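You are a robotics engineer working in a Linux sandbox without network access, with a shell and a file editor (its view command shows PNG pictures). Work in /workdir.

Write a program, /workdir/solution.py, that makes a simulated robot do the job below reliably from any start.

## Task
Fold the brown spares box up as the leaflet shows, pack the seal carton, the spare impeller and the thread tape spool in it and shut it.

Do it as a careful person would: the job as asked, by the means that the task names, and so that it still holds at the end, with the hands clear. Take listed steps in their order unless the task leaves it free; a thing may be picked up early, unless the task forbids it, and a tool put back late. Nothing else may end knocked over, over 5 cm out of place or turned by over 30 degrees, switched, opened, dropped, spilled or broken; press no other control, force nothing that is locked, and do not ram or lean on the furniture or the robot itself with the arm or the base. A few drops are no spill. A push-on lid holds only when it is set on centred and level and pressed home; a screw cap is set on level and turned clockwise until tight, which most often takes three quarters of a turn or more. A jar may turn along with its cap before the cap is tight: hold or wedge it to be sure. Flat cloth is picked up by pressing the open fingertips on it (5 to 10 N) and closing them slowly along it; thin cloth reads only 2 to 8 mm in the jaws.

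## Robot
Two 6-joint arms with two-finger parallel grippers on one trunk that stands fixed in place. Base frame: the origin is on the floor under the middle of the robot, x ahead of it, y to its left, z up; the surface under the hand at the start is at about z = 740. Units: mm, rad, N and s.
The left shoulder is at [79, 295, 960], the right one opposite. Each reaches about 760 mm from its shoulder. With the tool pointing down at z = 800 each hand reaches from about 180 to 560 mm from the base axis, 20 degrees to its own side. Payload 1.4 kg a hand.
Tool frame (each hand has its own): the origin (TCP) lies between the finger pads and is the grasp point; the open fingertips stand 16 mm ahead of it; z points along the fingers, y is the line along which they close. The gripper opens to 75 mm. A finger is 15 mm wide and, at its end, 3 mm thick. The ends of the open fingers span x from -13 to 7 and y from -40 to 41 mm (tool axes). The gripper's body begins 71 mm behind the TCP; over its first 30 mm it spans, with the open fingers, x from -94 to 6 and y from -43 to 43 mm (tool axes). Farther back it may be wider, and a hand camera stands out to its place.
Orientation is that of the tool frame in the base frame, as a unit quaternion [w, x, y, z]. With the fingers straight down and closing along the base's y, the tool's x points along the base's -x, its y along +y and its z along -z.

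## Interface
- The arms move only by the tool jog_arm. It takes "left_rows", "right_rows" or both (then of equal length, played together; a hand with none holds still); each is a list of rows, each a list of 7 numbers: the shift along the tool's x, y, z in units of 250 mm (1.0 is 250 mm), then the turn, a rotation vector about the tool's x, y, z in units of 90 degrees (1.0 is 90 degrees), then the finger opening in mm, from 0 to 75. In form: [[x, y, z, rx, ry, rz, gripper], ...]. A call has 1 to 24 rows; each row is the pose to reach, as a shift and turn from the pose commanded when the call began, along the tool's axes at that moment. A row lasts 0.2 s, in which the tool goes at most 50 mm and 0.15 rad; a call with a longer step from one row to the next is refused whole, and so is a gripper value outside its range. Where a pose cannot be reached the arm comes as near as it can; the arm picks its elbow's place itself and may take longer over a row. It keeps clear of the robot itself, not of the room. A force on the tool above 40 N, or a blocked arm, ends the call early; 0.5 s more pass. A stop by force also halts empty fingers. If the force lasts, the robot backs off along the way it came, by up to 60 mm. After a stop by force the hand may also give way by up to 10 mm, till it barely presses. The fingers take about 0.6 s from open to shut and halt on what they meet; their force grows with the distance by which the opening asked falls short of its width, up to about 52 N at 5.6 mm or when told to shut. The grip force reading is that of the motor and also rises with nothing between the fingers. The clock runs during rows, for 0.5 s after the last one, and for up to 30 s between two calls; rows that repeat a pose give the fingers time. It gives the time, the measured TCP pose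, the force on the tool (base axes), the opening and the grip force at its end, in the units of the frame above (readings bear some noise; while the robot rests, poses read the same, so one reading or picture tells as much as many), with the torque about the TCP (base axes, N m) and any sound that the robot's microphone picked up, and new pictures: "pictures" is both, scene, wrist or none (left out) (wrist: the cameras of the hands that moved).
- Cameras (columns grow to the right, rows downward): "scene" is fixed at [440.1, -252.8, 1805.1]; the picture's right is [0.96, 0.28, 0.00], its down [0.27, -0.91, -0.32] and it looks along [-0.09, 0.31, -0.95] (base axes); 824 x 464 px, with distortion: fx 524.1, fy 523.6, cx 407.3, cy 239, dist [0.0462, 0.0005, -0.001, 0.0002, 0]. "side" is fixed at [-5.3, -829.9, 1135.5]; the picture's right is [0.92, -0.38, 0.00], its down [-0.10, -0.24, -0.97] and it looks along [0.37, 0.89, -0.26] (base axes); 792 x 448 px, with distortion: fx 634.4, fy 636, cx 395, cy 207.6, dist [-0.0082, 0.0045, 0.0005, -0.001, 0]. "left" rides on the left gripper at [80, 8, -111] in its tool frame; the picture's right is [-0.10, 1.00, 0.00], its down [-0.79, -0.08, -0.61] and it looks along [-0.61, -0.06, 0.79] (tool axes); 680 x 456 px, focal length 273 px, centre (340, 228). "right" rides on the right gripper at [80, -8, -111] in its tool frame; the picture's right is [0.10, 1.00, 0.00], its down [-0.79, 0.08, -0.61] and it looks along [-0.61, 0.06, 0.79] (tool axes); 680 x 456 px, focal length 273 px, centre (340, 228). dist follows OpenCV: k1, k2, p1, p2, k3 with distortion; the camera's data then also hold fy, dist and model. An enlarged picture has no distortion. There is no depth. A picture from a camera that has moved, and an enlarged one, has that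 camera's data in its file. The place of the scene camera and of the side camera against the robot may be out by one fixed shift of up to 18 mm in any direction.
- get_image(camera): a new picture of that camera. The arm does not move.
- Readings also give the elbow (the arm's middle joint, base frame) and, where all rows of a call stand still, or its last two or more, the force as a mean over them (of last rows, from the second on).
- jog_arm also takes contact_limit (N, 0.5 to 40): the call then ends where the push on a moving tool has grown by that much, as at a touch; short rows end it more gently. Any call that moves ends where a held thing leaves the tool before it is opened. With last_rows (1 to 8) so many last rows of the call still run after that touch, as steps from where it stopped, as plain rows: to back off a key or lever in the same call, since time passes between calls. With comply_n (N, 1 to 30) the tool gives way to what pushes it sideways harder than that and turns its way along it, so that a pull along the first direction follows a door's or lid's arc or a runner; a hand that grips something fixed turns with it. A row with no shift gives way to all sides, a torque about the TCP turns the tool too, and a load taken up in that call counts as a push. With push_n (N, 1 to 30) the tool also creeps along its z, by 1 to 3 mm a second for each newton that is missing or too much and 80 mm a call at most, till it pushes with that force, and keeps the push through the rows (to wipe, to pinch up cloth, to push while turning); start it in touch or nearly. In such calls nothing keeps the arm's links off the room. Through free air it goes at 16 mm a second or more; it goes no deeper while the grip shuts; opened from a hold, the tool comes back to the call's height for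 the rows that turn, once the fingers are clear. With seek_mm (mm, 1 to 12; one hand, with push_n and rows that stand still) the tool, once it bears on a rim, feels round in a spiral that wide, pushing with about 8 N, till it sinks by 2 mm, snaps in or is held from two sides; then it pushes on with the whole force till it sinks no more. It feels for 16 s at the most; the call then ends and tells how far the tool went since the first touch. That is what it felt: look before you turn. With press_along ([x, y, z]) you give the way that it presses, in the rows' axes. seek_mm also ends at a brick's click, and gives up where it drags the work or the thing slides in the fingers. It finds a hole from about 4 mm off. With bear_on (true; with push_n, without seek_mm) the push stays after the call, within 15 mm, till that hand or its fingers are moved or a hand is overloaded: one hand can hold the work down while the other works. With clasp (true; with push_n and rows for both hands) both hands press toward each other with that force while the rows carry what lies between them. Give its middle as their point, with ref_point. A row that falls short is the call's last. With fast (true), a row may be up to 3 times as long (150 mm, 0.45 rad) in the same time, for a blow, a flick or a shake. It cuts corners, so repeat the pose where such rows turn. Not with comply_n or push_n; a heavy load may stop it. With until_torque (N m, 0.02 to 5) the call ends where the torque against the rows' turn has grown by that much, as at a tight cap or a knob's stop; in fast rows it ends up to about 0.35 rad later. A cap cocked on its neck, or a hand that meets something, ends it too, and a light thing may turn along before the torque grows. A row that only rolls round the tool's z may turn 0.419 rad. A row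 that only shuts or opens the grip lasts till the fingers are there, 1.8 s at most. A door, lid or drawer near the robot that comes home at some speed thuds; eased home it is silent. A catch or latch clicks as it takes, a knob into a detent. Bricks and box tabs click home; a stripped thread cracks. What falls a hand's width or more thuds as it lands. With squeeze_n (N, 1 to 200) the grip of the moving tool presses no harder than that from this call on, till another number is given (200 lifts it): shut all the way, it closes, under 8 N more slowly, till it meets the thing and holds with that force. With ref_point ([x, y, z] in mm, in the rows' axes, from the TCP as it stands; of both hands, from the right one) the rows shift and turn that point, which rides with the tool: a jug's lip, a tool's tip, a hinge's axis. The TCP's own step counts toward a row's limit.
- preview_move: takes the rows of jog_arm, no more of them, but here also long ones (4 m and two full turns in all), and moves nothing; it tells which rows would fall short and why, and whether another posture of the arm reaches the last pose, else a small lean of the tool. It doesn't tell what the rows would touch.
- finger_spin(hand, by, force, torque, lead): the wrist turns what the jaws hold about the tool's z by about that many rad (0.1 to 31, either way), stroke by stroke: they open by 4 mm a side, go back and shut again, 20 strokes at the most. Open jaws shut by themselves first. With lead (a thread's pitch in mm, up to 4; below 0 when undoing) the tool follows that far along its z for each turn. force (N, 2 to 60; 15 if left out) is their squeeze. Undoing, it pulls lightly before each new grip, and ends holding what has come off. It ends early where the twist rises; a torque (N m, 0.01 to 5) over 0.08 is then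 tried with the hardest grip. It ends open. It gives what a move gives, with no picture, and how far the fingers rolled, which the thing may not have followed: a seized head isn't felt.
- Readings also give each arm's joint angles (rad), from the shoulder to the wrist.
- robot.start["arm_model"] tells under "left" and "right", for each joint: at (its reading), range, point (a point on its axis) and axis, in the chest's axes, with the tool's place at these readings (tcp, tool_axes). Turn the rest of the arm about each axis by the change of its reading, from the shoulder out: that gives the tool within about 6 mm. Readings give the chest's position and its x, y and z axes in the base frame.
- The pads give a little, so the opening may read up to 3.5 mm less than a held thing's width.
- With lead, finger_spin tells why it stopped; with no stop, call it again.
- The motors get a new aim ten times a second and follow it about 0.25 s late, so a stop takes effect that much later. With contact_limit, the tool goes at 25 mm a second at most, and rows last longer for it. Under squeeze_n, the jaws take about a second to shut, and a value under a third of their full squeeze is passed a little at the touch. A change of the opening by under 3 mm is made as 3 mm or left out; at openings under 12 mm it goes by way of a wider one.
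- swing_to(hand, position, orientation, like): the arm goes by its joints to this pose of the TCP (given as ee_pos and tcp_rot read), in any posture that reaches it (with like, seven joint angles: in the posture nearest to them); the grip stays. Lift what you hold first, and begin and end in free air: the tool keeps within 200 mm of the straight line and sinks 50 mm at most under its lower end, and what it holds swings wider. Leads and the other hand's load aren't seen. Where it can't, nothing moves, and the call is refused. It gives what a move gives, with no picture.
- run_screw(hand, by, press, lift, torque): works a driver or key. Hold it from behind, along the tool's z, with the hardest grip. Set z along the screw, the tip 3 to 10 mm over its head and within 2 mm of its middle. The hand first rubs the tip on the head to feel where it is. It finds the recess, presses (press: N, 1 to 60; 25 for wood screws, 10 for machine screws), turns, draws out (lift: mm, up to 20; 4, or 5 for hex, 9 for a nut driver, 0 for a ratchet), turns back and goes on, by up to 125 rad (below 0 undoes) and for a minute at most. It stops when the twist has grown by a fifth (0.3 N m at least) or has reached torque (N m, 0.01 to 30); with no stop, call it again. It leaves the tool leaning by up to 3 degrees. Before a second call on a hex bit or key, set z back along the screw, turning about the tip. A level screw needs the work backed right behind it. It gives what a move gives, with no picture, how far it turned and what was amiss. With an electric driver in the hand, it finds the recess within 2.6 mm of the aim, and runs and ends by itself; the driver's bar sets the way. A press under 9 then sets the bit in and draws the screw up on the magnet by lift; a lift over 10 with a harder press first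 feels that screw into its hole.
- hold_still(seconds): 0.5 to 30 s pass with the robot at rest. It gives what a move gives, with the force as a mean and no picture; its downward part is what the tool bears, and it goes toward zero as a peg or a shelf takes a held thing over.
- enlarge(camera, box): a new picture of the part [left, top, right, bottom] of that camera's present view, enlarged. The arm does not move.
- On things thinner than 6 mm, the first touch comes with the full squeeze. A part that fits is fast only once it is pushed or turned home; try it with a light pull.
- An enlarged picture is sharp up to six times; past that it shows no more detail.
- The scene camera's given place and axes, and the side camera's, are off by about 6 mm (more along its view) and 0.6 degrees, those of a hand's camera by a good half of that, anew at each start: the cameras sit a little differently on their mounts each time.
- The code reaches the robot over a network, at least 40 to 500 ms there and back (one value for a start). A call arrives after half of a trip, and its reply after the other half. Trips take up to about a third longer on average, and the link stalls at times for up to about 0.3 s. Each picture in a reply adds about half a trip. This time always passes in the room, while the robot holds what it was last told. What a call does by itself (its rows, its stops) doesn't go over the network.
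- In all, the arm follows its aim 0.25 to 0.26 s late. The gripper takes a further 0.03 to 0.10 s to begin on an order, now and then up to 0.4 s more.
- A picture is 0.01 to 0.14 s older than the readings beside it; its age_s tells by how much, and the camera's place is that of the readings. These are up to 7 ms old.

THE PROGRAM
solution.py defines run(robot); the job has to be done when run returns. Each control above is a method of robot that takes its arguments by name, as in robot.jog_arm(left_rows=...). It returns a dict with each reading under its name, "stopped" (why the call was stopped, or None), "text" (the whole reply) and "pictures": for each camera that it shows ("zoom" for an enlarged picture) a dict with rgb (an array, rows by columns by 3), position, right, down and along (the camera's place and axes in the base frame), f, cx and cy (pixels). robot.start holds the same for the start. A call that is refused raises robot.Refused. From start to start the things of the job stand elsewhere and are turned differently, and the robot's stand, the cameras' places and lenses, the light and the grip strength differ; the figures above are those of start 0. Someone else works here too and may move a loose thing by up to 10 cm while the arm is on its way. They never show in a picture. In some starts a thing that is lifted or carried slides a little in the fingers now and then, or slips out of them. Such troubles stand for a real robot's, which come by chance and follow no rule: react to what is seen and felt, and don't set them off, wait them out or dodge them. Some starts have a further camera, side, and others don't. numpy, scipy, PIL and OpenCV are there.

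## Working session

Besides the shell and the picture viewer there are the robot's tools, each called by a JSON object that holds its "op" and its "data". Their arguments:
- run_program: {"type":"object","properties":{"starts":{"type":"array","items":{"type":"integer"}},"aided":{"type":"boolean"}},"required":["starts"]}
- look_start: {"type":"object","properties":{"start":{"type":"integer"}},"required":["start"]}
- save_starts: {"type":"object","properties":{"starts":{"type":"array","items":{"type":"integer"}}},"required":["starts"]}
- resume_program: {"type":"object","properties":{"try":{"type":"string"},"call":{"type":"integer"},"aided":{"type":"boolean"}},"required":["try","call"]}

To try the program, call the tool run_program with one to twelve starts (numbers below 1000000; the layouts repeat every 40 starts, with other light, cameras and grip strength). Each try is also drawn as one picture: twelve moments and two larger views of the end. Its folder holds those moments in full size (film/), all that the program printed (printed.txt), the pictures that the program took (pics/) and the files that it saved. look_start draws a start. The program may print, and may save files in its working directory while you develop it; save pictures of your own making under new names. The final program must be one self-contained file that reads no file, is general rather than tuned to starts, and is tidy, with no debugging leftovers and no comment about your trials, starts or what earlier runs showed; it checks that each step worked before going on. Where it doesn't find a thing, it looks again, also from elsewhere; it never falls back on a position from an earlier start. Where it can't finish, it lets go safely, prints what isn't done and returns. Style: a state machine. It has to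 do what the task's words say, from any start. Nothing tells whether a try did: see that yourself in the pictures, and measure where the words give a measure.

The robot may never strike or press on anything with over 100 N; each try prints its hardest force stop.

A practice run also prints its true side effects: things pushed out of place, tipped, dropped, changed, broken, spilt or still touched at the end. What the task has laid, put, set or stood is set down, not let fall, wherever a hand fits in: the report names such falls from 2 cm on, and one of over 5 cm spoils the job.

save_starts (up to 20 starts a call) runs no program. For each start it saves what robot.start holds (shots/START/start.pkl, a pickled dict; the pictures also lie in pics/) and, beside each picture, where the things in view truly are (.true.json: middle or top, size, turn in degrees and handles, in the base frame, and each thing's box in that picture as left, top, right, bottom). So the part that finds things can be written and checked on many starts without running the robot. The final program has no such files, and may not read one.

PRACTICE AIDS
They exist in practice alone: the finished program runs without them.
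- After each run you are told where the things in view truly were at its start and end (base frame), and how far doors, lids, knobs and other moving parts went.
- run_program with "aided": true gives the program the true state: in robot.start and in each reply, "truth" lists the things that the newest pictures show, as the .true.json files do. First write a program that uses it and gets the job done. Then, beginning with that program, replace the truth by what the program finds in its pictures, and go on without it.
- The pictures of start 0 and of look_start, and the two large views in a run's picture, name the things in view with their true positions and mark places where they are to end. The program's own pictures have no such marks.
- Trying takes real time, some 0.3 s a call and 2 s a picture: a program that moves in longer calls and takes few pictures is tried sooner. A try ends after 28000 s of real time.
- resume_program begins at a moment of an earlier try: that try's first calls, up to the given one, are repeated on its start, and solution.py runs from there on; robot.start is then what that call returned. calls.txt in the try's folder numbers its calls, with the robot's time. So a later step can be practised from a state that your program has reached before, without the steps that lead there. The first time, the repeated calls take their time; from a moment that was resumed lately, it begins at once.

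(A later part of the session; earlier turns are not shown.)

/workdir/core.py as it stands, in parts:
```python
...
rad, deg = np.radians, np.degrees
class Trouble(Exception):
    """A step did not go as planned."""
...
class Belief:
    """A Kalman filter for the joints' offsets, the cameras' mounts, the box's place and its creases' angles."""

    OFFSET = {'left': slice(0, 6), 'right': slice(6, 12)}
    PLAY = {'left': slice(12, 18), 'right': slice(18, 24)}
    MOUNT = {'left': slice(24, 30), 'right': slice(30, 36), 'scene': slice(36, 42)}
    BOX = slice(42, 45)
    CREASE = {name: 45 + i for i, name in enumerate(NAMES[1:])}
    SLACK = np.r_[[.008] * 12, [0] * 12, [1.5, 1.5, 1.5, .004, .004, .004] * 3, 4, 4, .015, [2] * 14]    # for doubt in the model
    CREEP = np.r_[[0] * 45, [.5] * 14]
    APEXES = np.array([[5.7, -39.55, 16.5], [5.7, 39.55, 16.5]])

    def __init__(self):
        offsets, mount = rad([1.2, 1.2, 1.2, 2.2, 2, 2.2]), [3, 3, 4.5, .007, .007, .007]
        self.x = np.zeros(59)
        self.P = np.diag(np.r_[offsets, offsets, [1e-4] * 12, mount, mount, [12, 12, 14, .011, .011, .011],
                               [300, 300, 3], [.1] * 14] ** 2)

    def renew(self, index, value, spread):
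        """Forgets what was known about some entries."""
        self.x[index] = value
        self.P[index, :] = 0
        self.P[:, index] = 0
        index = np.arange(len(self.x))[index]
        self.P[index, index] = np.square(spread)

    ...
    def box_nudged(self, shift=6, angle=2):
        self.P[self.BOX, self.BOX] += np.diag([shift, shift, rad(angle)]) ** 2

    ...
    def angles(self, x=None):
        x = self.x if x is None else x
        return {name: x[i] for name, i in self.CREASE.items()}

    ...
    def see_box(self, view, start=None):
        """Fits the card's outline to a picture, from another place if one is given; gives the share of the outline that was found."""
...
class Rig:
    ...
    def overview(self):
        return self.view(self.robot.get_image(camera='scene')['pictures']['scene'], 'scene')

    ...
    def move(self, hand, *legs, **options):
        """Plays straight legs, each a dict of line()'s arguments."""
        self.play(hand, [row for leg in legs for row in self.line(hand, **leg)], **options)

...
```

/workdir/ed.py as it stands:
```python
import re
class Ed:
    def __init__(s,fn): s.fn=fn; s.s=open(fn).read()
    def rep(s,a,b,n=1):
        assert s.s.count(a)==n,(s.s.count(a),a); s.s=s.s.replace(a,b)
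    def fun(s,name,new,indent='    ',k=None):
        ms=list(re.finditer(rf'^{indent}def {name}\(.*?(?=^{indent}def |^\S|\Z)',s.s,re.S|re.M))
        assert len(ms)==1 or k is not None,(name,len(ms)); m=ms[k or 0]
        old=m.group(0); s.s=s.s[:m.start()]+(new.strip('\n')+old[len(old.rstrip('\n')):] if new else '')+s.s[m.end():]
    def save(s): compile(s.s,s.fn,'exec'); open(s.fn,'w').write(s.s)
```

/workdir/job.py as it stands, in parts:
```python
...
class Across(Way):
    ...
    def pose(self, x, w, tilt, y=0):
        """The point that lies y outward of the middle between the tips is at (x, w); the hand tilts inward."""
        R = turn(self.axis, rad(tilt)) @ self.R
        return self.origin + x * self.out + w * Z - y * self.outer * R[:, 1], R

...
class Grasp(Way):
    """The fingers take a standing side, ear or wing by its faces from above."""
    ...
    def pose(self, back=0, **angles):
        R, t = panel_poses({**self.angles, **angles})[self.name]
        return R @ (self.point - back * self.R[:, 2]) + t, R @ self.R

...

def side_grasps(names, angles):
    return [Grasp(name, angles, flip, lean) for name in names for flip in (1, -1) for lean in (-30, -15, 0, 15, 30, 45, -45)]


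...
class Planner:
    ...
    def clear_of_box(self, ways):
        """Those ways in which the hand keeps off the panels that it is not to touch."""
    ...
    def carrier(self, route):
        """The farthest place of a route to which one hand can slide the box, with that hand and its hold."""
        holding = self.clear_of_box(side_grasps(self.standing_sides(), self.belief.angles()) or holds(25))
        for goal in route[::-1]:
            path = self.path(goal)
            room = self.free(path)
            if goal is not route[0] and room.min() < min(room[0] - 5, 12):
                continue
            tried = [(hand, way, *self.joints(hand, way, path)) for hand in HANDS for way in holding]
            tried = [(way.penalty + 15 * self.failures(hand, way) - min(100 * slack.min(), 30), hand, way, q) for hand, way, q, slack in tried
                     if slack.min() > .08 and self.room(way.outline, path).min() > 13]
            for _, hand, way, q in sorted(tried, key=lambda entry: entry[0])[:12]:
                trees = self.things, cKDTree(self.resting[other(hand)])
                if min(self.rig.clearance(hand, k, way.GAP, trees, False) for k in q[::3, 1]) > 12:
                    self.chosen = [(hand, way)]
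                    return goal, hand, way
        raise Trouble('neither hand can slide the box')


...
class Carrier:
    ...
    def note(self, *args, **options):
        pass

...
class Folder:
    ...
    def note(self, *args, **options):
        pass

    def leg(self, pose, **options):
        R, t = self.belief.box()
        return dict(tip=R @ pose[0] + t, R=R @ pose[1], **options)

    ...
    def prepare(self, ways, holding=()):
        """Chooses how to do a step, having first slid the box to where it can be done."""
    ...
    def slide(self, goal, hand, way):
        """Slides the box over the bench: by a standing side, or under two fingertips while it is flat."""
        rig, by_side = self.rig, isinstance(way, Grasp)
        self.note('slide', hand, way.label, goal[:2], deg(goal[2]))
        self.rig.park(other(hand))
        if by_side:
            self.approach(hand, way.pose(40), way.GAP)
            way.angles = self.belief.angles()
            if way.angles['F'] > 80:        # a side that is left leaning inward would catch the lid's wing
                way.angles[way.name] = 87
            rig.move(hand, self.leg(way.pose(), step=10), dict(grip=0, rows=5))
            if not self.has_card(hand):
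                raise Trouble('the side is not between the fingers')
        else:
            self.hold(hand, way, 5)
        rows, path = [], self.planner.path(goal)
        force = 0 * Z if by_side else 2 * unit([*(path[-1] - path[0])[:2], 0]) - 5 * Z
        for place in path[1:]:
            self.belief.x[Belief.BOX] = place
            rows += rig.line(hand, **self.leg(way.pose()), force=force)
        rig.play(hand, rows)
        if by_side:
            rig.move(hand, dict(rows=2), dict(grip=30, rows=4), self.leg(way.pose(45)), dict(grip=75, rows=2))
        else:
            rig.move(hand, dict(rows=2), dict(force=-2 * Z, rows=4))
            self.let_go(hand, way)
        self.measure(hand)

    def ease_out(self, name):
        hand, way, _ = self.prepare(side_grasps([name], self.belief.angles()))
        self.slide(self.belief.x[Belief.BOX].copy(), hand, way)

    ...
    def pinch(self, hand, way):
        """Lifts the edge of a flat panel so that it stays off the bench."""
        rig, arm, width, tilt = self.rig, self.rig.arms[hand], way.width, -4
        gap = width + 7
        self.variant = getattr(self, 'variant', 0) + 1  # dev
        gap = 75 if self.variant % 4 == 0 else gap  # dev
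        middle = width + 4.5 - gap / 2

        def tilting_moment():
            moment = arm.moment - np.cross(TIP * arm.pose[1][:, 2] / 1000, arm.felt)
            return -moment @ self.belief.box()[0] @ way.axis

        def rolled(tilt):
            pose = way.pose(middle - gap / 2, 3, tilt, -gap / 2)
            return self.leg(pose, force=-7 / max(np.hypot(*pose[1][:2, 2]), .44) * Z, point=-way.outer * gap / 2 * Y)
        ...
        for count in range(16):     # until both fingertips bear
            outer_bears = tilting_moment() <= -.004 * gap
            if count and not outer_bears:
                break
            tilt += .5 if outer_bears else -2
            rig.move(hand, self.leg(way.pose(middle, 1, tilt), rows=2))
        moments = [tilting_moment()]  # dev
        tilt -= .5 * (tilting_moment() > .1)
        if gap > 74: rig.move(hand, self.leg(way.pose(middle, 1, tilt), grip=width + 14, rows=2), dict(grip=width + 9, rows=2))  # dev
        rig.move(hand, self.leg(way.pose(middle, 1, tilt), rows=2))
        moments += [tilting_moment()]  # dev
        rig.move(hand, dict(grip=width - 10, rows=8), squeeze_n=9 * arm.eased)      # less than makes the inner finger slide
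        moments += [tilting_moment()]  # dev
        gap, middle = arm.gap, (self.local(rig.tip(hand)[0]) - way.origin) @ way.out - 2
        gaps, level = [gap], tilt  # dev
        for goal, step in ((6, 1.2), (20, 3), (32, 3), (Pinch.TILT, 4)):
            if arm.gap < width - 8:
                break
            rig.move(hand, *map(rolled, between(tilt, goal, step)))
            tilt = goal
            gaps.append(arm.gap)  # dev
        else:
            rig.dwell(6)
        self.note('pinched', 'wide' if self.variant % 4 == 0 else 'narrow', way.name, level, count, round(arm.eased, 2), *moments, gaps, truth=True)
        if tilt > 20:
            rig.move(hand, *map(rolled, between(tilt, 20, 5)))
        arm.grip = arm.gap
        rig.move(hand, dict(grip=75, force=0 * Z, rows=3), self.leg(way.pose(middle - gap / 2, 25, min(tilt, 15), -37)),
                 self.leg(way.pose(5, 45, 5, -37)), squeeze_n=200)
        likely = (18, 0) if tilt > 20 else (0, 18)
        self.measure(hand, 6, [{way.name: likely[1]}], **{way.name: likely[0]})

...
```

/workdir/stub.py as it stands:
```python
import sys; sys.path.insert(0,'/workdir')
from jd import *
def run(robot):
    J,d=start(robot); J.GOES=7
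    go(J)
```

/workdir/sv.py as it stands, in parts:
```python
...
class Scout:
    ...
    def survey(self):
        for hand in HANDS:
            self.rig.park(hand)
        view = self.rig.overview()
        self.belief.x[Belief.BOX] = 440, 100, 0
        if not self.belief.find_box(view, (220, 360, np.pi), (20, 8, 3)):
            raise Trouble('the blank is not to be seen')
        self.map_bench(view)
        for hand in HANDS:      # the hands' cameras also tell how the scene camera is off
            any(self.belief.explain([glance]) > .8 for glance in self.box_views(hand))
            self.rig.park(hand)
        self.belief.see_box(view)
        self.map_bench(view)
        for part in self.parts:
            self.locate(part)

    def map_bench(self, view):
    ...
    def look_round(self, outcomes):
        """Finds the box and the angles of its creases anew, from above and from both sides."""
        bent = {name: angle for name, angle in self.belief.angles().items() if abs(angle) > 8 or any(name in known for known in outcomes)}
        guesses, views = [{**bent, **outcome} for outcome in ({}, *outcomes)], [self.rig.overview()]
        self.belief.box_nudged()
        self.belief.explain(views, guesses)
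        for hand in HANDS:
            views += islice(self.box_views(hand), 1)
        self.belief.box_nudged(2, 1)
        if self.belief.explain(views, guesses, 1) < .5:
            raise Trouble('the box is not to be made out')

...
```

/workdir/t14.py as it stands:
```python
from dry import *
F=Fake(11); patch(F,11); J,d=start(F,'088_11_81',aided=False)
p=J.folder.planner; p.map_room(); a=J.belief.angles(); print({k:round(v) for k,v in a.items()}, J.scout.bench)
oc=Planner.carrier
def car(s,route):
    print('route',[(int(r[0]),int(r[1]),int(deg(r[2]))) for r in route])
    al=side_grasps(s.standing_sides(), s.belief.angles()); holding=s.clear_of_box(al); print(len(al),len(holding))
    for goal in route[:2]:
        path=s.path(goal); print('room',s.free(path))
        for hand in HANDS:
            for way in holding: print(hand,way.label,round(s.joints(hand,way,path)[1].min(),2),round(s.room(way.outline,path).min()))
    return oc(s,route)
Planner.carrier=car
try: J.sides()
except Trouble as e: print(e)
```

```bash
cd /workdir && cat > p6.py <<'EOF'
from ed import Ed
e=Ed('core.py')
e.rep("""    def __init__(self):
        offsets, mount = rad([1.2, 1.2, 1.2, 2.2, 2, 2.2]), [3, 3, 4.5, .007, .007, .007]
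        self.x = np.zeros(59)
        self.P = np.diag(np.r_[offsets, offsets, [1e-4] * 12, mount, mount, [12, 12, 14, .011, .011, .011],
                               [300, 300, 3], [.1] * 14] ** 2)
""","""    def __init__(self):
        self.x, self.P = np.zeros(59), np.diag(self.AT_FIRST ** 2)

    def forget(self):
        self.renew(slice(None), 0, self.AT_FIRST)

    def doubt_calibration(self):
        self.P = self.P + np.diag(self.AT_FIRST * (np.arange(59) < self.BOX.start) / 2) ** 2
""")
e.rep("""    SLACK = np.r_""","""    AT_FIRST = np.r_[rad([1.2, 1.2, 1.2, 2.2, 2, 2.2] * 2), [1e-4] * 12, [3, 3, 4.5, .007, .007, .007] * 2,
                     12, 12, 14, [.011] * 3, 300, 300, 3, [.1] * 14]
    SLACK = np.r_""")
e.save()
e=Ed('sv.py')
e.rep("""        view = self.rig.overview()
        self.belief.x[Belief.BOX] = 440, 100, 0
""","""        self.belief.forget()
        view = self.rig.overview()
        self.belief.x[Belief.BOX] = 440, 100, 0
""")
e.rep("""        self.belief.see_box(view)
        self.map_bench(view)
""","""        view = self.rig.overview()
        if not self.belief.see_box(view):
            raise Trouble('the cameras do not agree on where the blank is')
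        self.map_bench(view)
""")
e.rep("""            raise Trouble('the box is not to be made out')""","""            self.belief.doubt_calibration()
            raise Trouble('the box is not to be made out')""")
e.save()
e=Ed('job.py')
e.rep("""def side_grasps(names, angles):
    return [Grasp(name, angles, flip, lean) for name in names for flip in (1, -1) for lean in (-30, -15, 0, 15, 30, 45, -45)]
""","""class Handle(Grasp):
    \"\"\"A side by which the box is slid. The shutting jaws may bring it up a little, but never leave it leaning inward.\"\"\"

    def __init__(self, name, angles, flip, lean, rise):
        super().__init__(name, {**angles, name: min(angles[name] + rise, 87)}, flip, lean)
        self.rise = max(self.angles[name] - angles[name], 0)
        self.GAP, self.cost = 36 + 1.2 * self.rise, self.cost + self.rise


def handles(names, angles):
    return [Handle(name, angles, flip, lean, rise) for name in names for flip in (1, -1) for lean in (-30, -15, 0, 15, 30, 45, -45)
            for rise in ((0, 11, 22) if angles[name] < 72 else (0,))]
""")
e.rep("""            way.angles = self.belief.angles()
            if way.angles['F'] > 80:        # a side that is left leaning inward would catch the lid's wing
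                way.angles[way.name] = 87
""","""            way.angles[way.name] = 87 if way.angles['F'] > 80 else min(self.belief.angles()[way.name] + way.rise, 87)
""")
e.rep("rig.move(hand, dict(rows=2), dict(grip=30, rows=4), self.leg(way.pose(45)), dict(grip=75, rows=2))",
      "rig.move(hand, dict(rows=2), dict(grip=way.GAP - 6, rows=4), self.leg(way.pose(45)), dict(grip=75, rows=2))\n            self.belief.box_nudged(way.rise / 2, way.rise / 8)")
e.rep("self.prepare(side_grasps([name]","self.prepare(handles([name]")
e.rep("self.clear_of_box(side_grasps(","self.clear_of_box(handles(")
e.save()
EOF
python p6.py; sed -i 's/side_grasps/handles/' t14.py; grep -n side_grasps *.py | grep -v "job_\|final\|p[0-9].py"; python t14.py 2>&1 | grep -v "^left\|^right" | cut -c1-200; grep -h "^pinched" runs/088_*/log.txt | python -c "
import sys,re,collections
c=collections.defaultdict(list)
for l in sys.stdin:
    w=l.split(); g=eval(re.search(r'\[[^\]]*\]',l).group()); c[w[1]].append(len(g)==5); c[w[1],w[2]].append(len(g)==5)
for k,v in sorted(c.items(),key=str): print(k,sum(v),len(v))"
```

```text
{'R': 56, 'L': 0, 'RB': -1, 'RF': 0, 'LB': 0, 'LF': 0, 'F': 0, 'T': 0, 'I': 0, 'B': 0, 'lid': 0, 'flap': 0, 'RW': 0, 'LW': 0} [[ 196. -412.]
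 [ 816.  780.]]
== SIDES call 81 t=171 box (295,236,-0)
route [(300, 220, 9), (320, 220, 19), (340, 220, 29)]
42 34
room [75. 75. 75. 70.]
room [75. 75. 75. 70. 62. 54.]
slide left ('R', 1, 15) [340. 220.] 29.75
 seen {} fit 1.00
plan left ('R', -1, 12, 0, 149) None
 held 20.0
 seen {'R': '89+-6.0'} fit 1.00
narrow 26 34
wide 2 8
('narrow', 'I') 4 4
('narrow', 'L') 4 5
('narrow', 'LW') 4 4
('narrow', 'R') 6 13
('narrow', 'RW') 4 4
('narrow', 'flap') 4 4
('wide', 'I') 0 1
('wide', 'L') 0 1
('wide', 'R') 0 2
('wide', 'RW') 2 3
('wide', 'flap') 0 1
```

```bash
cd /workdir && grep -n -B7 -A3 "^While" runs/088_start10/log.txt | cut -c1-220; grep -n -B6 -A3 "^While" runs/088_start12/log.txt | cut -c1-220; grep -h " deep\| top\| clamp\| drag" runs/088_*/log.txt | cut -c1-200
```

```text
105- seen {'LW': '90+-0.8'} fit 1.00 {'LW': 89.1} [506, -44] 106.0
106-== WINGS call 600 t=1290 box (497,-44,106)
107-== BACK_WALL call 600 t=1290 box (497,-44,106)
108-slide left ('R', 1, 15) [360. 120.] 386.43
109- seen {} fit 0.99 {} [371, 121] 27.0
110-plan left ('RW', 1, 35) ('wall', -45, -1, 18)
111-  (look069 left 0.00)
112:While raising the back wall: the box does not look as expected.
113-== RECOVER call 623 t=1339 box (365,121,27)
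114-== BACK_WALL call 637 t=1377 box (366,121,27)
115-plan left ('RW', 1, 35) ('wall', -45, -1, 33)
116-  (look074 left 0.00)
117:While raising the back wall: the box does not look as expected.
118-== RECOVER call 647 t=1405 box (365,121,27)
119-== BACK_WALL call 661 t=1443 box (365,121,27)
120-slide left ('L', 1, 0) [380. 140.] 356.9
121- seen {} fit 1.00 {'L': 88.6} [382, 139] -3.0
122-slide left ('L', 1, 0) [380. 140.] -2.91
123- seen {} fit 1.00 {} [384, 139] -3.0
124-slide left ('R', 1, 0) [300. 100.] 326.74
125- seen {} fit 0.95 {} [309, 94] -33.0
126-plan left ('LW', 1, 0) ('wall', 45, 1, 44)
127:While raising the back wall: the right hand cannot reach [331.   3. 810.].
128-== RECOVER call 694 t=1501 box (302,97,-33)
129-  (look084 scene 0.88)
130-== BACK_WALL call 701 t=1520 box (304,96,-33)
--
145-== PACK call 762 t=1643 box (378,46,-24)
146-plan right ('spare impeller', 270, 24, array([-3., 28.]), np.float64(8.0)) None
147- picked spare impeller [ 465.  -253.5] 90 24 true [469.0, -253.0, 751.0] yaw -74.0 tilt 0 inbox [ 203.3 -237.9   11. ] {'B': 44.2} [385, 43] -23.0 [ 199.7 -240.5    2.6] F[-0.3  1.2  1.6] g50.8/19.1
148- put spare impeller [-3. 28.  0.] true [393.0, 72.0, 754.0] yaw 83.0 tilt 1 inbox [ 3.4 29.3 14. ] {} [385, 43] -23.0 [-4.1 27.4  5.4] F[-0.4 -2.9  1.3] g50.8/19.2
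149- packed spare impeller [-4.2 29.   0. ] true [393.0, 72.0, 754.0] yaw 83.0 tilt 0 inbox [ 3.4 29.3 14. ] {} [385, 43] -23.0
150-== PACK call 791 t=1686 box (378,46,-23)
151-plan right ('seal carton', 180, 15, array([-57.,  -4.]), np.float64(8.0)) None
152:While packing the parts: the seal carton has been moved.
153-== RECOVER call 795 t=1696 box (378,46,-23)
154-== PACK call 808 t=1731 box (380,45,-23)
155-plan right ('seal carton', 0, 24, array([-57.,  -4.]), np.float64(8.0)) None
31- seen {'RB': '88+-3.0', 'R': '86+-1.4'} fit 0.98 {'RB': 87.6} [398, 141] -128.0
32-== BACK_EARS call 179 t=396 box (418,140,-128)
33-slide left ('L', -1, 0) [400. 180.] -57.85
34- seen {} fit 1.00 {} [380, 179] -59.0
35-plan left ('LB', -1, 0) ('hold', -150, 60, 0)
36-  # 195 right hand out of reach, approached as far as the arm can: row 16 (row 16: the arm would meet the robot's body; short by 15.0 mm and 0.0 rad)
37:While turning the back ears in: a move was stopped: out of reach.
38-== RECOVER call 195 t=439 box (401,177,-59)
39-  # 196 right hand out of reach, approached as far as the arm can: row 1 (row 1: the arm would meet the robot's body; short by 6.0 mm and 0.017 rad)
40-== BACK_EARS call 208 t=468 box (400,177,-59)
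 deep 0 0.6 [3.4 0.3 1.7] {'RF': 88.1, 'F': 49.6, 'I': 8.7} [382, 35] 5.0 [   3.4 -104.5   45. ] F[-0.3 -0.2  0. ] g2.4/52.4 hold 12.0
 top {'F': 15.9, 'T': 95.0, 'I': 12.4} [382, 35] 5.0 [   2.2 -118.7   19.3] F[-0.  -1.1  3.4] g2.4/52.4 hold 11.4
 clamp {'B': -1.1, 'T': 69.7, 'I': 108.1} [382, 36] 5.0 [  0.5 -61.7  11.8] F[1.2 0.9 0.7] g12.4/0.1 hold 11.4
 drag 12 -32.0 {'B': -0.0, 'I': 109.0} [382, 36] 5.0 [  2.9 -59.7   8.3] F[ 1.   2.3 17.9] g10.4/8.5 hold 12.5
 drag 18 -32.0 {'T': 77.9, 'I': 102.5} [382, 36] 5.0 [  3.5 -60.   22.2] F[-2.   0.2 23.6] g8.8/31.6 hold 11.9
 clamp {} [382, 36] 5.0 [ -0.9 -63.9   8.3] F[-1.1 -1.6  0.5] g11.0/1.0 hold 12.5
 drag 12 -22.0 {'T': 80.1, 'I': 100.3} [382, 36] 5.0 [  0.7 -63.3  19.1] F[ 0.   0.1 19.2] g9.0/15.8 hold 12.0
 deep 0 -0.38 [ 1.4 -1.6 -1.5] {'RF': 87.8, 'T': 3.4, 'I': 8.4} [399, 206] -140.0 [   1.4 -105.9   41.3] F[ 0.8 -2.   2.7] g2.2/58.1 hold 9.1
 top {'F': 25.9, 'T': 88.4} [399, 206] -140.0 [   0.2 -119.5   27.2] F[-0.5  0.5  6.5] g2.2/57.4 hold 10.6
 clamp {'B': 1.5, 'T': 72.8, 'I': 99.9, 'LB': 87.1} [402, 204] -140.0 tilt 1 743.0 [ -2.3 -58.7  11.9] F[-2.   0.5  1.2] g14.4/22.4 hold 9.2
 drag 12 -32.0 {'B': -0.0, 'T': 69.8, 'I': 105.8} [402, 204] -140.0 [ -4.9 -59.2   6.8] F[ 0.3  1.2 22.5] g12.9/10.3 hold 9.4
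 drag 18 -32.0 {'F': 89.7, 'T': 77.2, 'I': 103.1} [399, 205] -140.0 [  1.1 -66.7  17.9] F[ 0.8  0.3 30.5] g8.9/36.7 hold 9.8
 clamp {'T': 78.5, 'I': 100.6} [400, 205] -140.0 [  0.8 -64.    7.3] F[ 0.2 -0.2  0.4] g11.8/0.0 hold 10.6
 drag 12 -16.0 {'T': 80.2} [400, 205] -140.0 [ -1.1 -63.6  18.8] F[ 0.1  0.6 14.6] g9.2/9.6 hold 9.0
 deep 0 -1.27 [ 0.8  0.3 -1.2] {'T': 5.3, 'I': 5.7, 'RF': 88.1} [347, 57] 5.0 [   0.8 -103.4   43.2] F[-0.9 -0.5  2.5] g2.4/49.8 hold 12.8
 top {'F': 25.2, 'T': 84.7, 'I': 12.5} [347, 57] 5.0 [   1.  -115.8   28.9] F[1.8 0.  7.8] g2.5/49.7 hold 12.2
 clamp {'L': 89.1, 'F': 89.6, 'T': 79.9, 'I': 99.2} [347, 58] 5.0 [  0.6 -63.   12.5] F[1.2 0.6 0. ] g11.9/0.0 hold 11.5
 drag 12 0.0 {'T': 81.4} [347, 58] 5.0 [ -0.3 -62.8  15.6] F[-0.4  0.6  0.4] g8.8/31.2 hold 13.2
 deep 0 -0.81 [ 1.7  0.1 -0.6] {'T': 1.3, 'I': 10.3, 'RF': 88.1} [402, 20] -2.0 [   1.7 -103.8   43.7] F[0.4 0.1 0.2] g2.6/55.4 hold 12.4
 top {'F': 13.3, 'T': 97.3, 'I': 12.5} [402, 20] -2.0 [   2.5 -118.4   19.7] F[-1.7 -1.3  2.9] g2.6/54.8 hold 12.5
 clamp {'LF': 89.6, 'T': 71.3, 'I': 102.6} [402, 21] -2.0 tilt 1 742.0 [  0.1 -60.1  13.3] F[-0.3  0.5  1.9] g13.4/16.3 hold 11.4
 drag 12 0.0 {'L': 88.9, 'T': 81.6, 'I': 98.8} [402, 21] -2.0 [  1.1 -62.8  16.3] F[0.7 0.4 0.1] g9.0/20.9 hold 11.1
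```

```bash
cd /workdir && cat > p7.py <<'EOF'
from ed import Ed
e=Ed('job.py')
e.rep("""        self.variant = getattr(self, 'variant', 0) + 1  # dev
        gap = 75 if self.variant % 4 == 0 else gap  # dev
""","")
e.rep("""        if gap > 74: rig.move(hand, self.leg(way.pose(middle, 1, tilt), grip=width + 14, rows=2), dict(grip=width + 9, rows=2))  # dev
""","")
e.rep("""self.note('pinched', 'wide' if self.variant % 4 == 0 else 'narrow', way.name""","""self.note('pinched', way.label[1:3], way.name""")
e.save()
EOF
python p7.py
python dry.py 8 11 | cut -c1-150; cp stub.py solution.py
```

```text
8 R.l ASIDE ASIDE ASIDE >(320,80,28) R.l >(420,-120,98) L.r >(380,-80,18) RB.l >(300,-20,348) LB.l >(320,-20,8) I.r RF.r LF.r F.r flap.l >(400,-40,28)
11 >S(280,240,359) R.l >(340,200,29) R.l >(380,200,59) L.l RB.l >(400,200,29) LB.l I.l LF.r >(280,140,359) RF.r >(400,280,79) >(360,280,139) >(320,280
```

{"op": "run_program", "data": {"starts": [8,11,14,15,16,17], "aided": true}}

```text
start 8: the program ran to its end; ended at 2147 s after 917 calls; force stops 0; side effects: sp seal on the floor; sp seal was dropped, not set down; seal carton was let fall 74 cm into its place; picture: runs/089_start8/film.png
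truly, at the start (base frame, mm): brown spares box middle [289.0, 144.0, 741.0], turned -2.0 degrees; seal carton middle [404.0, -82.0, 752.0], turned -87.0 degrees; brown spares box inside top [289.0, 146.0, 743.0], turned -2.0 degrees; spare impeller middle [283.0, -108.0, 751.0], turned 29.0 degrees; thread tape spool middle [533.0, -60.0, 749.0], turned 134.0 degrees; brown spares box right side middle [403.0, 139.0, 741.0], turned to -0.0 degrees (shut 90.0, open 0.0); brown spares box inner wall middle [283.0, -11.0, 741.0], turned to -0.0 degrees (shut 90.0, open 0.0); brown spares box right back ear middle [407.0, 232.0, 741.0], turned to 0.0 degrees (shut 90.0, open 0.0); brown spares box back wall middle [293.0, 238.0, 741.0], turned to -0.0 degrees (shut 90.0, open 0.0); brown spares box wall top middle [284.0, 19.0, 741.0], turned to -0.0 degrees (shut 90.0, open 0.0); brown spares box right front ear middle [399.0, 47.0, 741.0], turned to -0.0 degrees (shut 90.0, open 0.0); brown spares box front wall middle [285.0, 50.0, 741.0], turned to -0.0 degrees (shut 90.0, open 0.0); brown spares box right lid wing middle [399.0, 326.0, 741.0], turned to 0.0 degrees (shut 90.0, open 0.0); brown spares box lid middle [297.0, 327.0, 741.0], turned to -0.0 degrees (shut 90.0, open 0.0); brown spares box left side middle [175.0, 149.0, 741.0], turned to -0.0 degrees (shut 90.0, open 0.0); leaflet middle [605.0, 262.0, 873.0], turned -84.0 degrees
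truly, at the end (base frame, mm): brown spares box middle [358.0, 167.0, 741.0], turned 19.0 degrees; seal carton middle [267.0, -471.0, 12.0], turned 98.0 degrees; brown spares box inside top [358.0, 169.0, 743.0], turned 19.0 degrees; spare impeller middle [218.0, -416.0, 769.0], turned -92.0 degrees; thread tape spool middle [217.0, -415.0, 749.0], turned 148.0 degrees; brown spares box lid flap middle [297.0, 344.0, 884.0], turned to 71.4 degrees (shut 90.0, open 0.0); brown spares box lid middle [309.0, 311.0, 821.0], turned to 0.3 degrees (shut 90.0, open 0.0); brown spares box left lid wing middle [234.0, 273.0, 838.0], turned to 88.4 degrees (shut 90.0, open 0.0); brown spares box right lid wing middle [390.0, 326.0, 838.0], turned to 90.5 degrees (shut 90.0, open 0.0); brown spares box back wall middle [330.0, 249.0, 760.0], turned to 42.8 degrees (shut 90.0, open 0.0); brown spares box left back ear middle [283.0, 209.0, 770.0], turned to 88.1 degrees (shut 90.0, open 0.0); brown spares box right back ear middle [391.0, 246.0, 769.0], turned to 88.2 degrees (shut 90.0, open 0.0); brown spares box left side middle [276.0, 139.0, 769.0], turned to 88.7 degrees (shut 90.0, open 0.0); brown spares box right side middle [440.0, 195.0, 769.0], turned to 89.7 degrees (shut 90.0, open 0.0); brown spares box wall top middle [379.0, 107.0, 797.0], turned to 79.7 degrees (shut 90.0, open 0.0); brown spares box inner wall middle [378.0, 111.0, 771.0], turned to 99.4 degrees (shut 90.0, open 0.0)
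truly, parts that move: brown spares box right side turns from 90 (shut) to 0 (open) degrees: -0 at the start, -0 to 149.6 on the way, 89.7 at the end; brown spares box inner wall turns from 90 (shut) to 0 (open) degrees: -0 at the start, -0.2 to 109.8 on the way, 99.4 at the end; brown spares box right back ear turns from 90 (shut) to 0 (open) degrees: 0 at the start, -33.7 to 147.9 on the way, 88.2 at the end; brown spares box back wall turns from 90 (shut) to 0 (open) degrees: -0 at the start, -0.9 to 90.4 on the way, 42.8 at the end; brown spares box wall top turns from 90 (shut) to 0 (open) degrees: -0 at the start, -1.2 to 97.8 on the way, 79.7 at the end; brown spares box right front ear turns from 90 (shut) to 0 (open) degrees: -0 at the start, -33.3 to 148.1 on the way, 89.6 at the end; brown spares box front wall turns from 90 (shut) to 0 (open) degrees: -0 at the start, -1.4 to 90.5 on the way, 89.6 at the end; brown spares box right lid wing turns from 90 (shut) to 0 (open) degrees: 0 at the start, 0 to 151.6 on the way, 90.5 at the end
While standing the sides up: the seal carton is not where it was.
While standing the sides up: the thread tape spool is not where it was.
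While packing the parts: a move was stopped: out of reach.
While packing the parts: a move was stopped: out of reach.
While packing the parts: a move was stopped: out of reach.
While packing the parts: a move was stopped: out of reach.
While packing the parts: a move was stopped: out of reach.
While packing the parts: a move was stopped: out of reach.
While packing the parts: a move was stopped: out of reach.
Not done: packing the parts; shutting the lid

start 11: the program ran to its end; ended at 2311 s after 1134 calls; force stops 0; side effects: none; picture: runs/089_start11/film.png
truly, at the start (base frame, mm): brown spares box middle [313.0, 235.0, 741.0], turned -1.0 degrees; seal carton middle [301.0, -77.0, 752.0], turned -96.0 degrees; brown spares box inside top [313.0, 237.0, 743.0], turned -1.0 degrees; spare impeller middle [355.0, -182.0, 751.0], turned 112.0 degrees; thread tape spool middle [480.0, -58.0, 749.0], turned -35.0 degrees; brown spares box back wall middle [314.0, 330.0, 741.0], turned to -0.0 degrees (shut 90.0, open 0.0); brown spares box inner wall middle [311.0, 80.0, 741.0], turned to -0.0 degrees (shut 90.0, open 0.0); brown spares box left side middle [199.0, 236.0, 741.0], turned to -0.0 degrees (shut 90.0, open 0.0); brown spares box front wall middle [312.0, 141.0, 741.0], turned to -0.0 degrees (shut 90.0, open 0.0); brown spares box right side middle [427.0, 234.0, 741.0], turned to -0.0 degrees (shut 90.0, open 0.0); brown spares box left back ear middle [200.0, 329.0, 741.0], turned to 0.0 degrees (shut 90.0, open 0.0); brown spares box right back ear middle [428.0, 327.0, 741.0], turned to 0.0 degrees (shut 90.0, open 0.0); brown spares box wall top middle [312.0, 110.0, 741.0], turned to -0.0 degrees (shut 90.0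, open 0.0); brown spares box left front ear middle [198.0, 144.0, 741.0], turned to -0.0 degrees (shut 90.0, open 0.0); brown spares box right front ear middle [426.0, 142.0, 741.0], turned to -0.0 degrees (shut 90.0, open 0.0); brown spares box lid middle [314.0, 419.0, 741.0], turned to -0.0 degrees (shut 90.0, open 0.0)
truly, at the end (base frame, mm): brown spares box middle [373.0, -37.0, 741.0], turned -28.0 degrees; seal carton middle [334.0, 1.0, 755.0], turned -116.0 degrees; brown spares box inside top [374.0, -35.0, 743.0], turned -28.0 degrees; spare impeller middle [391.0, -1.0, 754.0], turned 176.0 degrees; thread tape spool middle [423.0, -47.0, 752.0], turned -92.0 degrees; brown spares box left lid wing middle [340.0, 75.0, 846.0], turned to 88.8 degrees (shut 90.0, open 0.0); brown spares box lid middle [422.0, 55.0, 843.0], turned to 43.6 degrees (shut 90.0, open 0.0); brown spares box lid flap middle [411.0, 34.0, 906.0], turned to 86.7 degrees (shut 90.0, open 0.0); brown spares box wall top middle [344.0, -93.0, 797.0], turned to 82.7 degrees (shut 90.0, open 0.0)
truly, parts that move: brown spares box back wall turns from 90 (shut) to 0 (open) degrees: -0 at the start, -0.9 to 90.5 on the way, 46.9 at the end; brown spares box inner wall turns from 90 (shut) to 0 (open) degrees: -0 at the start, -0.2 to 99.7 on the way, 96.5 at the end; brown spares box left side turns from 90 (shut) to 0 (open) degrees: -0 at the start, -0 to 145.3 on the way, 88.8 at the end; brown spares box front wall turns from 90 (shut) to 0 (open) degrees: -0 at the start, -0.3 to 90.4 on the way, 89.5 at the end; brown spares box right side turns from 90 (shut) to 0 (open) degrees: -0 at the start, -0 to 149.4 on the way, 88.8 at the end; brown spares box left back ear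 turns from 90 (shut) to 0 (open) degrees: 0 at the start, -20.5 to 147.6 on the way, 88.1 at the end; brown spares box right back ear turns from 90 (shut) to 0 (open) degrees: 0 at the start, -32.7 to 147.6 on the way, 88 at the end; brown spares box wall top turns from 90 (shut) to 0 (open) degrees: -0 at the start, -2 to 97.9 on the way, 82.7 at the end
While standing the sides up: the thread tape spool has been moved.
While folding the wings and the flap: a move was stopped: out of reach.
While shutting the lid: the flap does not go in.
While shutting the lid: a wing does not go in.
While shutting the lid: a wing does not go in.
Not done: shutting the lid

start 14: the program ran to its end; ended at 1981 s after 1030 calls; force stops 0; side effects: none; picture: runs/089_start14/film.png
truly, at the start (base frame, mm): brown spares box middle [439.0, 138.0, 741.0], turned -22.0 degrees; seal carton middle [588.0, -73.0, 752.0], turned -12.0 degrees; brown spares box inside top [440.0, 140.0, 743.0], turned -22.0 degrees; spare impeller middle [418.0, -307.0, 751.0], turned 178.0 degrees; thread tape spool middle [494.0, -139.0, 749.0], turned 44.0 degrees; brown spares box left front ear middle [299.0, 94.0, 741.0], turned to -0.0 degrees (shut 90.0, open 0.0); brown spares box left side middle [333.0, 180.0, 741.0], turned to -0.0 degrees (shut 90.0, open 0.0); brown spares box front wall middle [405.0, 50.0, 741.0], turned to -0.0 degrees (shut 90.0, open 0.0); brown spares box wall top middle [394.0, 22.0, 741.0], turned to -0.0 degrees (shut 90.0, open 0.0); brown spares box inner wall middle [382.0, -7.0, 741.0], turned to -0.0 degrees (shut 90.0, open 0.0); brown spares box left back ear middle [367.0, 266.0, 741.0], turned to 0.0 degrees (shut 90.0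, open 0.0); brown spares box back wall middle [474.0, 226.0, 741.0], turned to -0.0 degrees (shut 90.0, open 0.0); brown spares box right front ear middle [512.0, 10.0, 741.0], turned to -0.0 degrees (shut 90.0, open 0.0); brown spares box right side middle [546.0, 96.0, 741.0], turned to -0.0 degrees (shut 90.0, open 0.0); brown spares box left lid wing middle [412.0, 349.0, 741.0], turned to 0.0 degrees (shut 90.0, open 0.0); brown spares box lid middle [507.0, 309.0, 741.0], turned to -0.0 degrees (shut 90.0, open 0.0)
truly, at the end (base frame, mm): brown spares box inside top [412.0, 169.0, 743.0], turned 21.0 degrees; brown spares box back wall middle [389.0, 231.0, 769.0], turned to 87.8 degrees (shut 90.0, open 0.0); brown spares box lid middle [410.0, 174.0, 794.0], turned to 94.5 degrees (shut 90.0, open 0.0); brown spares box left side middle [331.0, 137.0, 769.0], turned to 89.7 degrees (shut 90.0, open 0.0); brown spares box right lid wing middle [488.0, 201.0, 773.0], turned to 89.8 degrees (shut 90.0, open 0.0); brown spares box right side middle [494.0, 198.0, 769.0], turned to 89.7 degrees (shut 90.0, open 0.0); brown spares box wall top middle [435.0, 108.0, 797.0], turned to 79.9 degrees (shut 90.0, open 0.0); brown spares box lid flap middle [432.0, 116.0, 768.0], turned to 85.3 degrees (shut 90.0, open 0.0); brown spares box inner wall middle [433.0, 111.0, 771.0], turned to 99.2 degrees (shut 90.0, open 0.0); brown spares box front wall middle [436.0, 105.0, 769.0], turned to 89.6 degrees (shut 90.0, open 0.0)
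truly, parts that move: brown spares box left front ear turns from 90 (shut) to 0 (open) degrees: -0 at the start, -14.9 to 147.5 on the way, 89.6 at the end; brown spares box left side turns from 90 (shut) to 0 (open) degrees: -0 at the start, -0.1 to 143.4 on the way, 89.7 at the end; brown spares box front wall turns from 90 (shut) to 0 (open) degrees: -0 at the start, -3.5 to 90.5 on the way, 89.6 at the end; brown spares box wall top turns from 90 (shut) to 0 (open) degrees: -0 at the start, -1.9 to 98 on the way, 79.9 at the end; brown spares box inner wall turns from 90 (shut) to 0 (open) degrees: -0 at the start, -0.4 to 109.7 on the way, 99.2 at the end; brown spares box left back ear turns from 90 (shut) to 0 (open) degrees: 0 at the start, -15.1 to 148.1 on the way, 89.5 at the end; brown spares box back wall turns from 90 (shut) to 0 (open) degrees: -0 at the start, -1.1 to 90.4 on the way, 87.8 at the end; brown spares box right front ear turns from 90 (shut) to 0 (open) degrees: -0 at the start, -26.5 to 147.8 on the way, 89.6 at the end
While standing the sides up: the edge of panel L does not come up.
The box is folded, packed and shut.

start 15: the program ran to its end; ended at 1642 s after 878 calls; force stops 0; side effects: none; picture: runs/089_start15/film.png
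truly, at the start (base frame, mm): brown spares box middle [422.0, 42.0, 741.0], turned 34.0 degrees; seal carton middle [326.0, -178.0, 752.0], turned -99.0 degrees; brown spares box inside top [421.0, 43.0, 743.0], turned 34.0 degrees; spare impeller middle [545.0, -195.0, 751.0], turned -108.0 degrees; thread tape spool middle [392.0, -341.0, 749.0], turned 55.0 degrees; brown spares box left back ear middle [276.0, 56.0, 741.0], turned to 0.0 degrees (shut 90.0, open 0.0); brown spares box back wall middle [370.0, 120.0, 741.0], turned to -0.0 degrees (shut 90.0, open 0.0); brown spares box left side middle [327.0, -21.0, 741.0], turned to -0.0 degrees (shut 90.0, open 0.0); brown spares box left lid wing middle [234.0, 140.0, 741.0], turned to 0.0 degrees (shut 90.0, open 0.0); brown spares box lid middle [321.0, 194.0, 741.0], turned to -0.0 degrees (shut 90.0, open 0.0); brown spares box left front ear middle [378.0, -99.0, 741.0], turned to -0.0 degrees (shut 90.0, open 0.0); brown spares box right back ear middle [466.0, 182.0, 741.0], turned to 0.0 degrees (shut 90.0, open 0.0); brown spares box front wall middle [474.0, -37.0, 741.0], turned to -0.0 degrees (shut 90.0, open 0.0); brown spares box right side middle [518.0, 105.0, 741.0], turned to -0.0 degrees (shut 90.0, open 0.0); brown spares box right lid wing middle [405.0, 253.0, 741.0], turned to 0.0 degrees (shut 90.0, open 0.0); brown spares box lid flap middle [275.0, 265.0, 741.0], turned to -0.0 degrees (shut 90.0, open 0.0)
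truly, at the end (base frame, mm): brown spares box middle [420.0, 36.0, 742.0], turned 15.0 degrees; seal carton middle [326.0, -178.0, 752.0], turned -99.0 degrees; brown spares box inside top [419.0, 37.0, 743.0], turned 15.0 degrees; spare impeller middle [545.0, -195.0, 751.0], turned -108.0 degrees; thread tape spool middle [392.0, -341.0, 749.0], turned 55.0 degrees; brown spares box lid flap middle [351.0, 294.0, 742.0], turned to 0.0 degrees (shut 90.0, open 0.0); brown spares box left lid wing middle [273.0, 189.0, 742.0], turned to 0.2 degrees (shut 90.0, open 0.0); brown spares box lid middle [372.0, 213.0, 741.0], turned to 0.0 degrees (shut 90.0, open 0.0); brown spares box right lid wing middle [471.0, 242.0, 742.0], turned to 0.4 degrees (shut 90.0, open 0.0); brown spares box back wall middle [395.0, 127.0, 742.0], turned to -0.1 degrees (shut 90.0, open 0.0); brown spares box left back ear middle [346.0, 83.0, 770.0], turned to 87.6 degrees (shut 90.0, open 0.0); brown spares box right back ear middle [459.0, 113.0, 770.0], turned to 87.5 degrees (shut 90.0, open 0.0)
truly, parts that move: brown spares box left back ear turns from 90 (shut) to 0 (open) degrees: 0 at the start, -21.6 to 148 on the way, 87.6 at the end; brown spares box back wall turns from 90 (shut) to 0 (open) degrees: -0 at the start, -4.2 to 11.6 on the way, -0.1 at the end; brown spares box left side turns from 90 (shut) to 0 (open) degrees: -0 at the start, -0 to 145.6 on the way, 87.3 at the end; brown spares box left lid wing turns from 90 (shut) to 0 (open) degrees: 0 at the start, 0 to 0.2 on the way, 0.2 at the end; brown spares box lid turns from 90 (shut) to 0 (open) degrees: -0 at the start, -0.2 to 5.9 on the way, 0 at the end; brown spares box left front ear turns from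 90 (shut) to 0 (open) degrees: -0 at the start, -21.4 to 147.5 on the way, 87.9 at the end; brown spares box right back ear turns from 90 (shut) to 0 (open) degrees: 0 at the start, -27.8 to 147.9 on the way, 87.5 at the end; brown spares box front wall turns from 90 (shut) to 0 (open) degrees: -0 at the start, -0.4 to 90.5 on the way, 52 at the end
While standing the sides up: the edge of panel R does not come up.
Not done: rolling the front wall over the ears; folding the wings and the flap; raising the back wall; packing

start 16: the program ran to its end; ended at 1268 s after 505 calls; force stops 0; side effects: none; picture: runs/089_start16/film.png
truly, at the start (base frame, mm): brown spares box middle [467.0, 157.0, 741.0], turned -9.0 degrees; seal carton middle [424.0, -114.0, 752.0], turned -102.0 degrees; brown spares box inside top [468.0, 159.0, 743.0], turned -9.0 degrees; spare impeller middle [623.0, -53.0, 751.0], turned -101.0 degrees; thread tape spool middle [578.0, -142.0, 749.0], turned 11.0 degrees; brown spares box left side middle [355.0, 176.0, 741.0], turned to -0.0 degrees (shut 90.0, open 0.0); brown spares box left back ear middle [370.0, 267.0, 741.0], turned to 0.0 degrees (shut 90.0, open 0.0); brown spares box left front ear middle [340.0, 85.0, 741.0], turned to -0.0 degrees (shut 90.0, open 0.0); brown spares box back wall middle [483.0, 250.0, 741.0], turned to -0.0 degrees (shut 90.0, open 0.0); brown spares box front wall middle [452.0, 64.0, 741.0], turned to -0.0 degrees (shut 90.0, open 0.0); brown spares box wall top middle [447.0, 34.0, 741.0], turned to -0.0 degrees (shut 90.0, open 0.0); brown spares box left lid wing middle [397.0, 358.0, 741.0], turned to 0.0 degrees (shut 90.0, open 0.0); brown spares box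 inner wall middle [442.0, 4.0, 741.0], turned to -0.0 degrees (shut 90.0, open 0.0); brown spares box lid middle [497.0, 338.0, 741.0], turned to -0.0 degrees (shut 90.0, open 0.0); brown spares box right side middle [580.0, 139.0, 741.0], turned to -0.0 degrees (shut 90.0, open 0.0); brown spares box right back ear middle [595.0, 230.0, 741.0], turned to 0.0 degrees (shut 90.0, open 0.0)
truly, at the end (base frame, mm): brown spares box middle [342.0, 114.0, 742.0], turned -12.0 degrees; seal carton middle [424.0, -114.0, 752.0], turned -102.0 degrees; brown spares box inside top [342.0, 115.0, 743.0], turned -12.0 degrees; spare impeller middle [623.0, -53.0, 751.0], turned -101.0 degrees; thread tape spool middle [578.0, -142.0, 749.0], turned 11.0 degrees; brown spares box left lid wing middle [279.0, 317.0, 742.0], turned to 0.5 degrees (shut 90.0, open 0.0); brown spares box lid flap middle [395.0, 376.0, 742.0], turned to 0.1 degrees (shut 90.0, open 0.0); brown spares box lid middle [378.0, 293.0, 742.0], turned to 0.1 degrees (shut 90.0, open 0.0); brown spares box left back ear middle [296.0, 189.0, 771.0], turned to 87.9 degrees (shut 90.0, open 0.0); brown spares box back wall middle [360.0, 206.0, 742.0], turned to -0.1 degrees (shut 90.0, open 0.0); brown spares box right lid wing middle [479.0, 276.0, 742.0], turned to 0.5 degrees (shut 90.0, open 0.0); brown spares box left side middle [255.0, 131.0, 769.0], turned to 85.9 degrees (shut 90.0, open 0.0); brown spares box right back ear middle [412.0, 165.0, 770.0], turned to 87.6 degrees (shut 90.0, open 0.0); brown spares box right side middle [427.0, 96.0, 769.0], turned to 87.6 degrees (shut 90.0, open 0.0)
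truly, parts that move: brown spares box left side turns from 90 (shut) to 0 (open) degrees: -0 at the start, -0 to 146 on the way, 85.9 at the end; brown spares box left back ear turns from 90 (shut) to 0 (open) degrees: 0 at the start, -22.6 to 148.1 on the way, 87.9 at the end; brown spares box left front ear turns from 90 (shut) to 0 (open) degrees: -0 at the start, -22.3 to 0.1 on the way, -9.3 at the end; brown spares box back wall turns from 90 (shut) to 0 (open) degrees: -0 at the start, -1.5 to 0.3 on the way, -0.1 at the end; brown spares box front wall turns from 90 (shut) to 0 (open) degrees: -0 at the start, -1.1 to 0.7 on the way, 0.7 at the end; brown spares box wall top turns from 90 (shut) to 0 (open) degrees: -0 at the start, -1.2 to 6.9 on the way, -1.1 at the end; brown spares box left lid wing turns from 90 (shut) to 0 (open) degrees: 0 at the start, 0 to 0.7 on the way, 0.5 at the end; brown spares box inner wall turns from 90 (shut) to 0 (open) degrees: -0 at the start, -0.2 to 40 on the way, 16.2 at the end
While turning the front ears in: the right hand cannot reach [413.  56. 779.].
While turning the front ears in: the right hand cannot reach [412.  56. 779.].
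While turning the front ears in: the right hand cannot reach [412.  57. 779.].
While turning the front ears in: the right hand cannot reach [411.  57. 779.].
While turning the front ears in: the right hand cannot reach [412.  58. 779.].
Not done: turning the front ears in; rolling the front wall over the ears; folding the wings and the flap; rai

start 17: the program ran to its end; ended at 1983 s after 909 calls; force stops 0; side effects: none; picture: runs/089_start17/film.png
truly, at the start (base frame, mm): brown spares box middle [501.0, 168.0, 741.0], turned 6.0 degrees; seal carton middle [492.0, -160.0, 752.0], turned -97.0 degrees; brown spares box inside top [501.0, 170.0, 743.0], turned 6.0 degrees; spare impeller middle [474.0, -79.0, 751.0], turned -96.0 degrees; thread tape spool middle [711.0, -24.0, 749.0], turned -173.0 degrees; brown spares box left side middle [388.0, 157.0, 741.0], turned to -0.0 degrees (shut 90.0, open 0.0); brown spares box left back ear middle [379.0, 249.0, 741.0], turned to 0.0 degrees (shut 90.0, open 0.0); brown spares box left front ear middle [397.0, 65.0, 741.0], turned to -0.0 degrees (shut 90.0, open 0.0); brown spares box back wall middle [492.0, 262.0, 741.0], turned to -0.0 degrees (shut 90.0, open 0.0); brown spares box left lid wing middle [381.0, 344.0, 741.0], turned to 0.0 degrees (shut 90.0, open 0.0); brown spares box front wall middle [511.0, 75.0, 741.0], turned to -0.0 degrees (shut 90.0, open 0.0); brown spares box wall top middle [514.0, 44.0, 741.0], turned to -0.0 degrees (shut 90.0, open 0.0); brown spares box lid middle [484.0, 351.0, 741.0], turned to -0.0 degrees (shut 90.0, open 0.0); brown spares box inner wall middle [517.0, 14.0, 741.0], turned to -0.0 degrees (shut 90.0, open 0.0); brown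 spares box right side middle [615.0, 180.0, 741.0], turned to -0.0 degrees (shut 90.0, open 0.0); brown spares box right back ear middle [606.0, 272.0, 741.0], turned to 0.0 degrees (shut 90.0, open 0.0)
truly, at the end (base frame, mm): brown spares box middle [421.0, 202.0, 741.0], turned 39.0 degrees; seal carton middle [383.0, 165.0, 755.0], turned -51.0 degrees; brown spares box inside top [420.0, 203.0, 743.0], turned 39.0 degrees; spare impeller middle [409.0, 212.0, 754.0], turned 77.0 degrees; thread tape spool middle [711.0, -24.0, 749.0], turned -173.0 degrees; brown spares box lid flap middle [302.0, 348.0, 882.0], turned to 72.3 degrees (shut 90.0, open 0.0); brown spares box lid middle [325.0, 320.0, 820.0], turned to 0.2 degrees (shut 90.0, open 0.0); brown spares box right lid wing middle [396.0, 363.0, 837.0], turned to 88.8 degrees (shut 90.0, open 0.0); brown spares box left lid wing middle [269.0, 260.0, 837.0], turned to 90.8 degrees (shut 90.0, open 0.0); brown spares box back wall middle [366.0, 269.0, 760.0], turned to 42.1 degrees (shut 90.0, open 0.0); brown spares box right back ear middle [425.0, 288.0, 769.0], turned to 87.8 degrees (shut 90.0, open 0.0); brown spares box left back ear middle [336.0, 215.0, 770.0], turned to 88.2 degrees (shut 90.0, open 0.0); brown spares box right side middle [488.0, 256.0, 769.0], turned to 89.5 degrees (shut 90.0, open 0.0); brown spares box left side middle [354.0, 146.0, 769.0], turned to 88.7 degrees (shut 90.0, open 0.0); brown spares box wall top middle [461.0, 152.0, 797.0], turned to 81.1 degrees (shut 90.0, open 0.0); brown spares box inner wall middle [459.0, 155.0, 770.0], turned to 98.0 degrees (shut 90.0, open 0.0)
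truly, parts that move: brown spares box left side turns from 90 (shut) to 0 (open) degrees: -0 at the start, -0 to 144.8 on the way, 88.7 at the end; brown spares box left back ear turns from 90 (shut) to 0 (open) degrees: 0 at the start, -19.4 to 147.9 on the way, 88.2 at the end; brown spares box left front ear turns from 90 (shut) to 0 (open) degrees: -0 at the start, -19.1 to 147.4 on the way, 89.6 at the end; brown spares box back wall turns from 90 (shut) to 0 (open) degrees: -0 at the start, -1 to 50.7 on the way, 42.1 at the end; brown spares box left lid wing turns from 90 (shut) to 0 (open) degrees: 0 at the start, 0 to 152.4 on the way, 90.8 at the end; brown spares box front wall turns from 90 (shut) to 0 (open) degrees: -0 at the start, -1.7 to 90.4 on the way, 89.5 at the end; brown spares box wall top turns from 90 (shut) to 0 (open) degrees: -0 at the start, -1.4 to 98.1 on the way, 81.1 at the end; brown spares box lid turns from 90 (shut) to 0 (open) degrees: -0 at the start, -1.4 to 9.9 on the way, 0.2 at the end
While packing the parts: the thread tape spool is not where it was.
While packing the parts: the thread tape spool is not where it was.
While packing the parts: the thread tape spool is not where it was.
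While packing the parts: the thread tape spool is not where it was.
While packing the parts: the thread tape spool is not where it was.
Not done: packing the parts; shutting the lid
```

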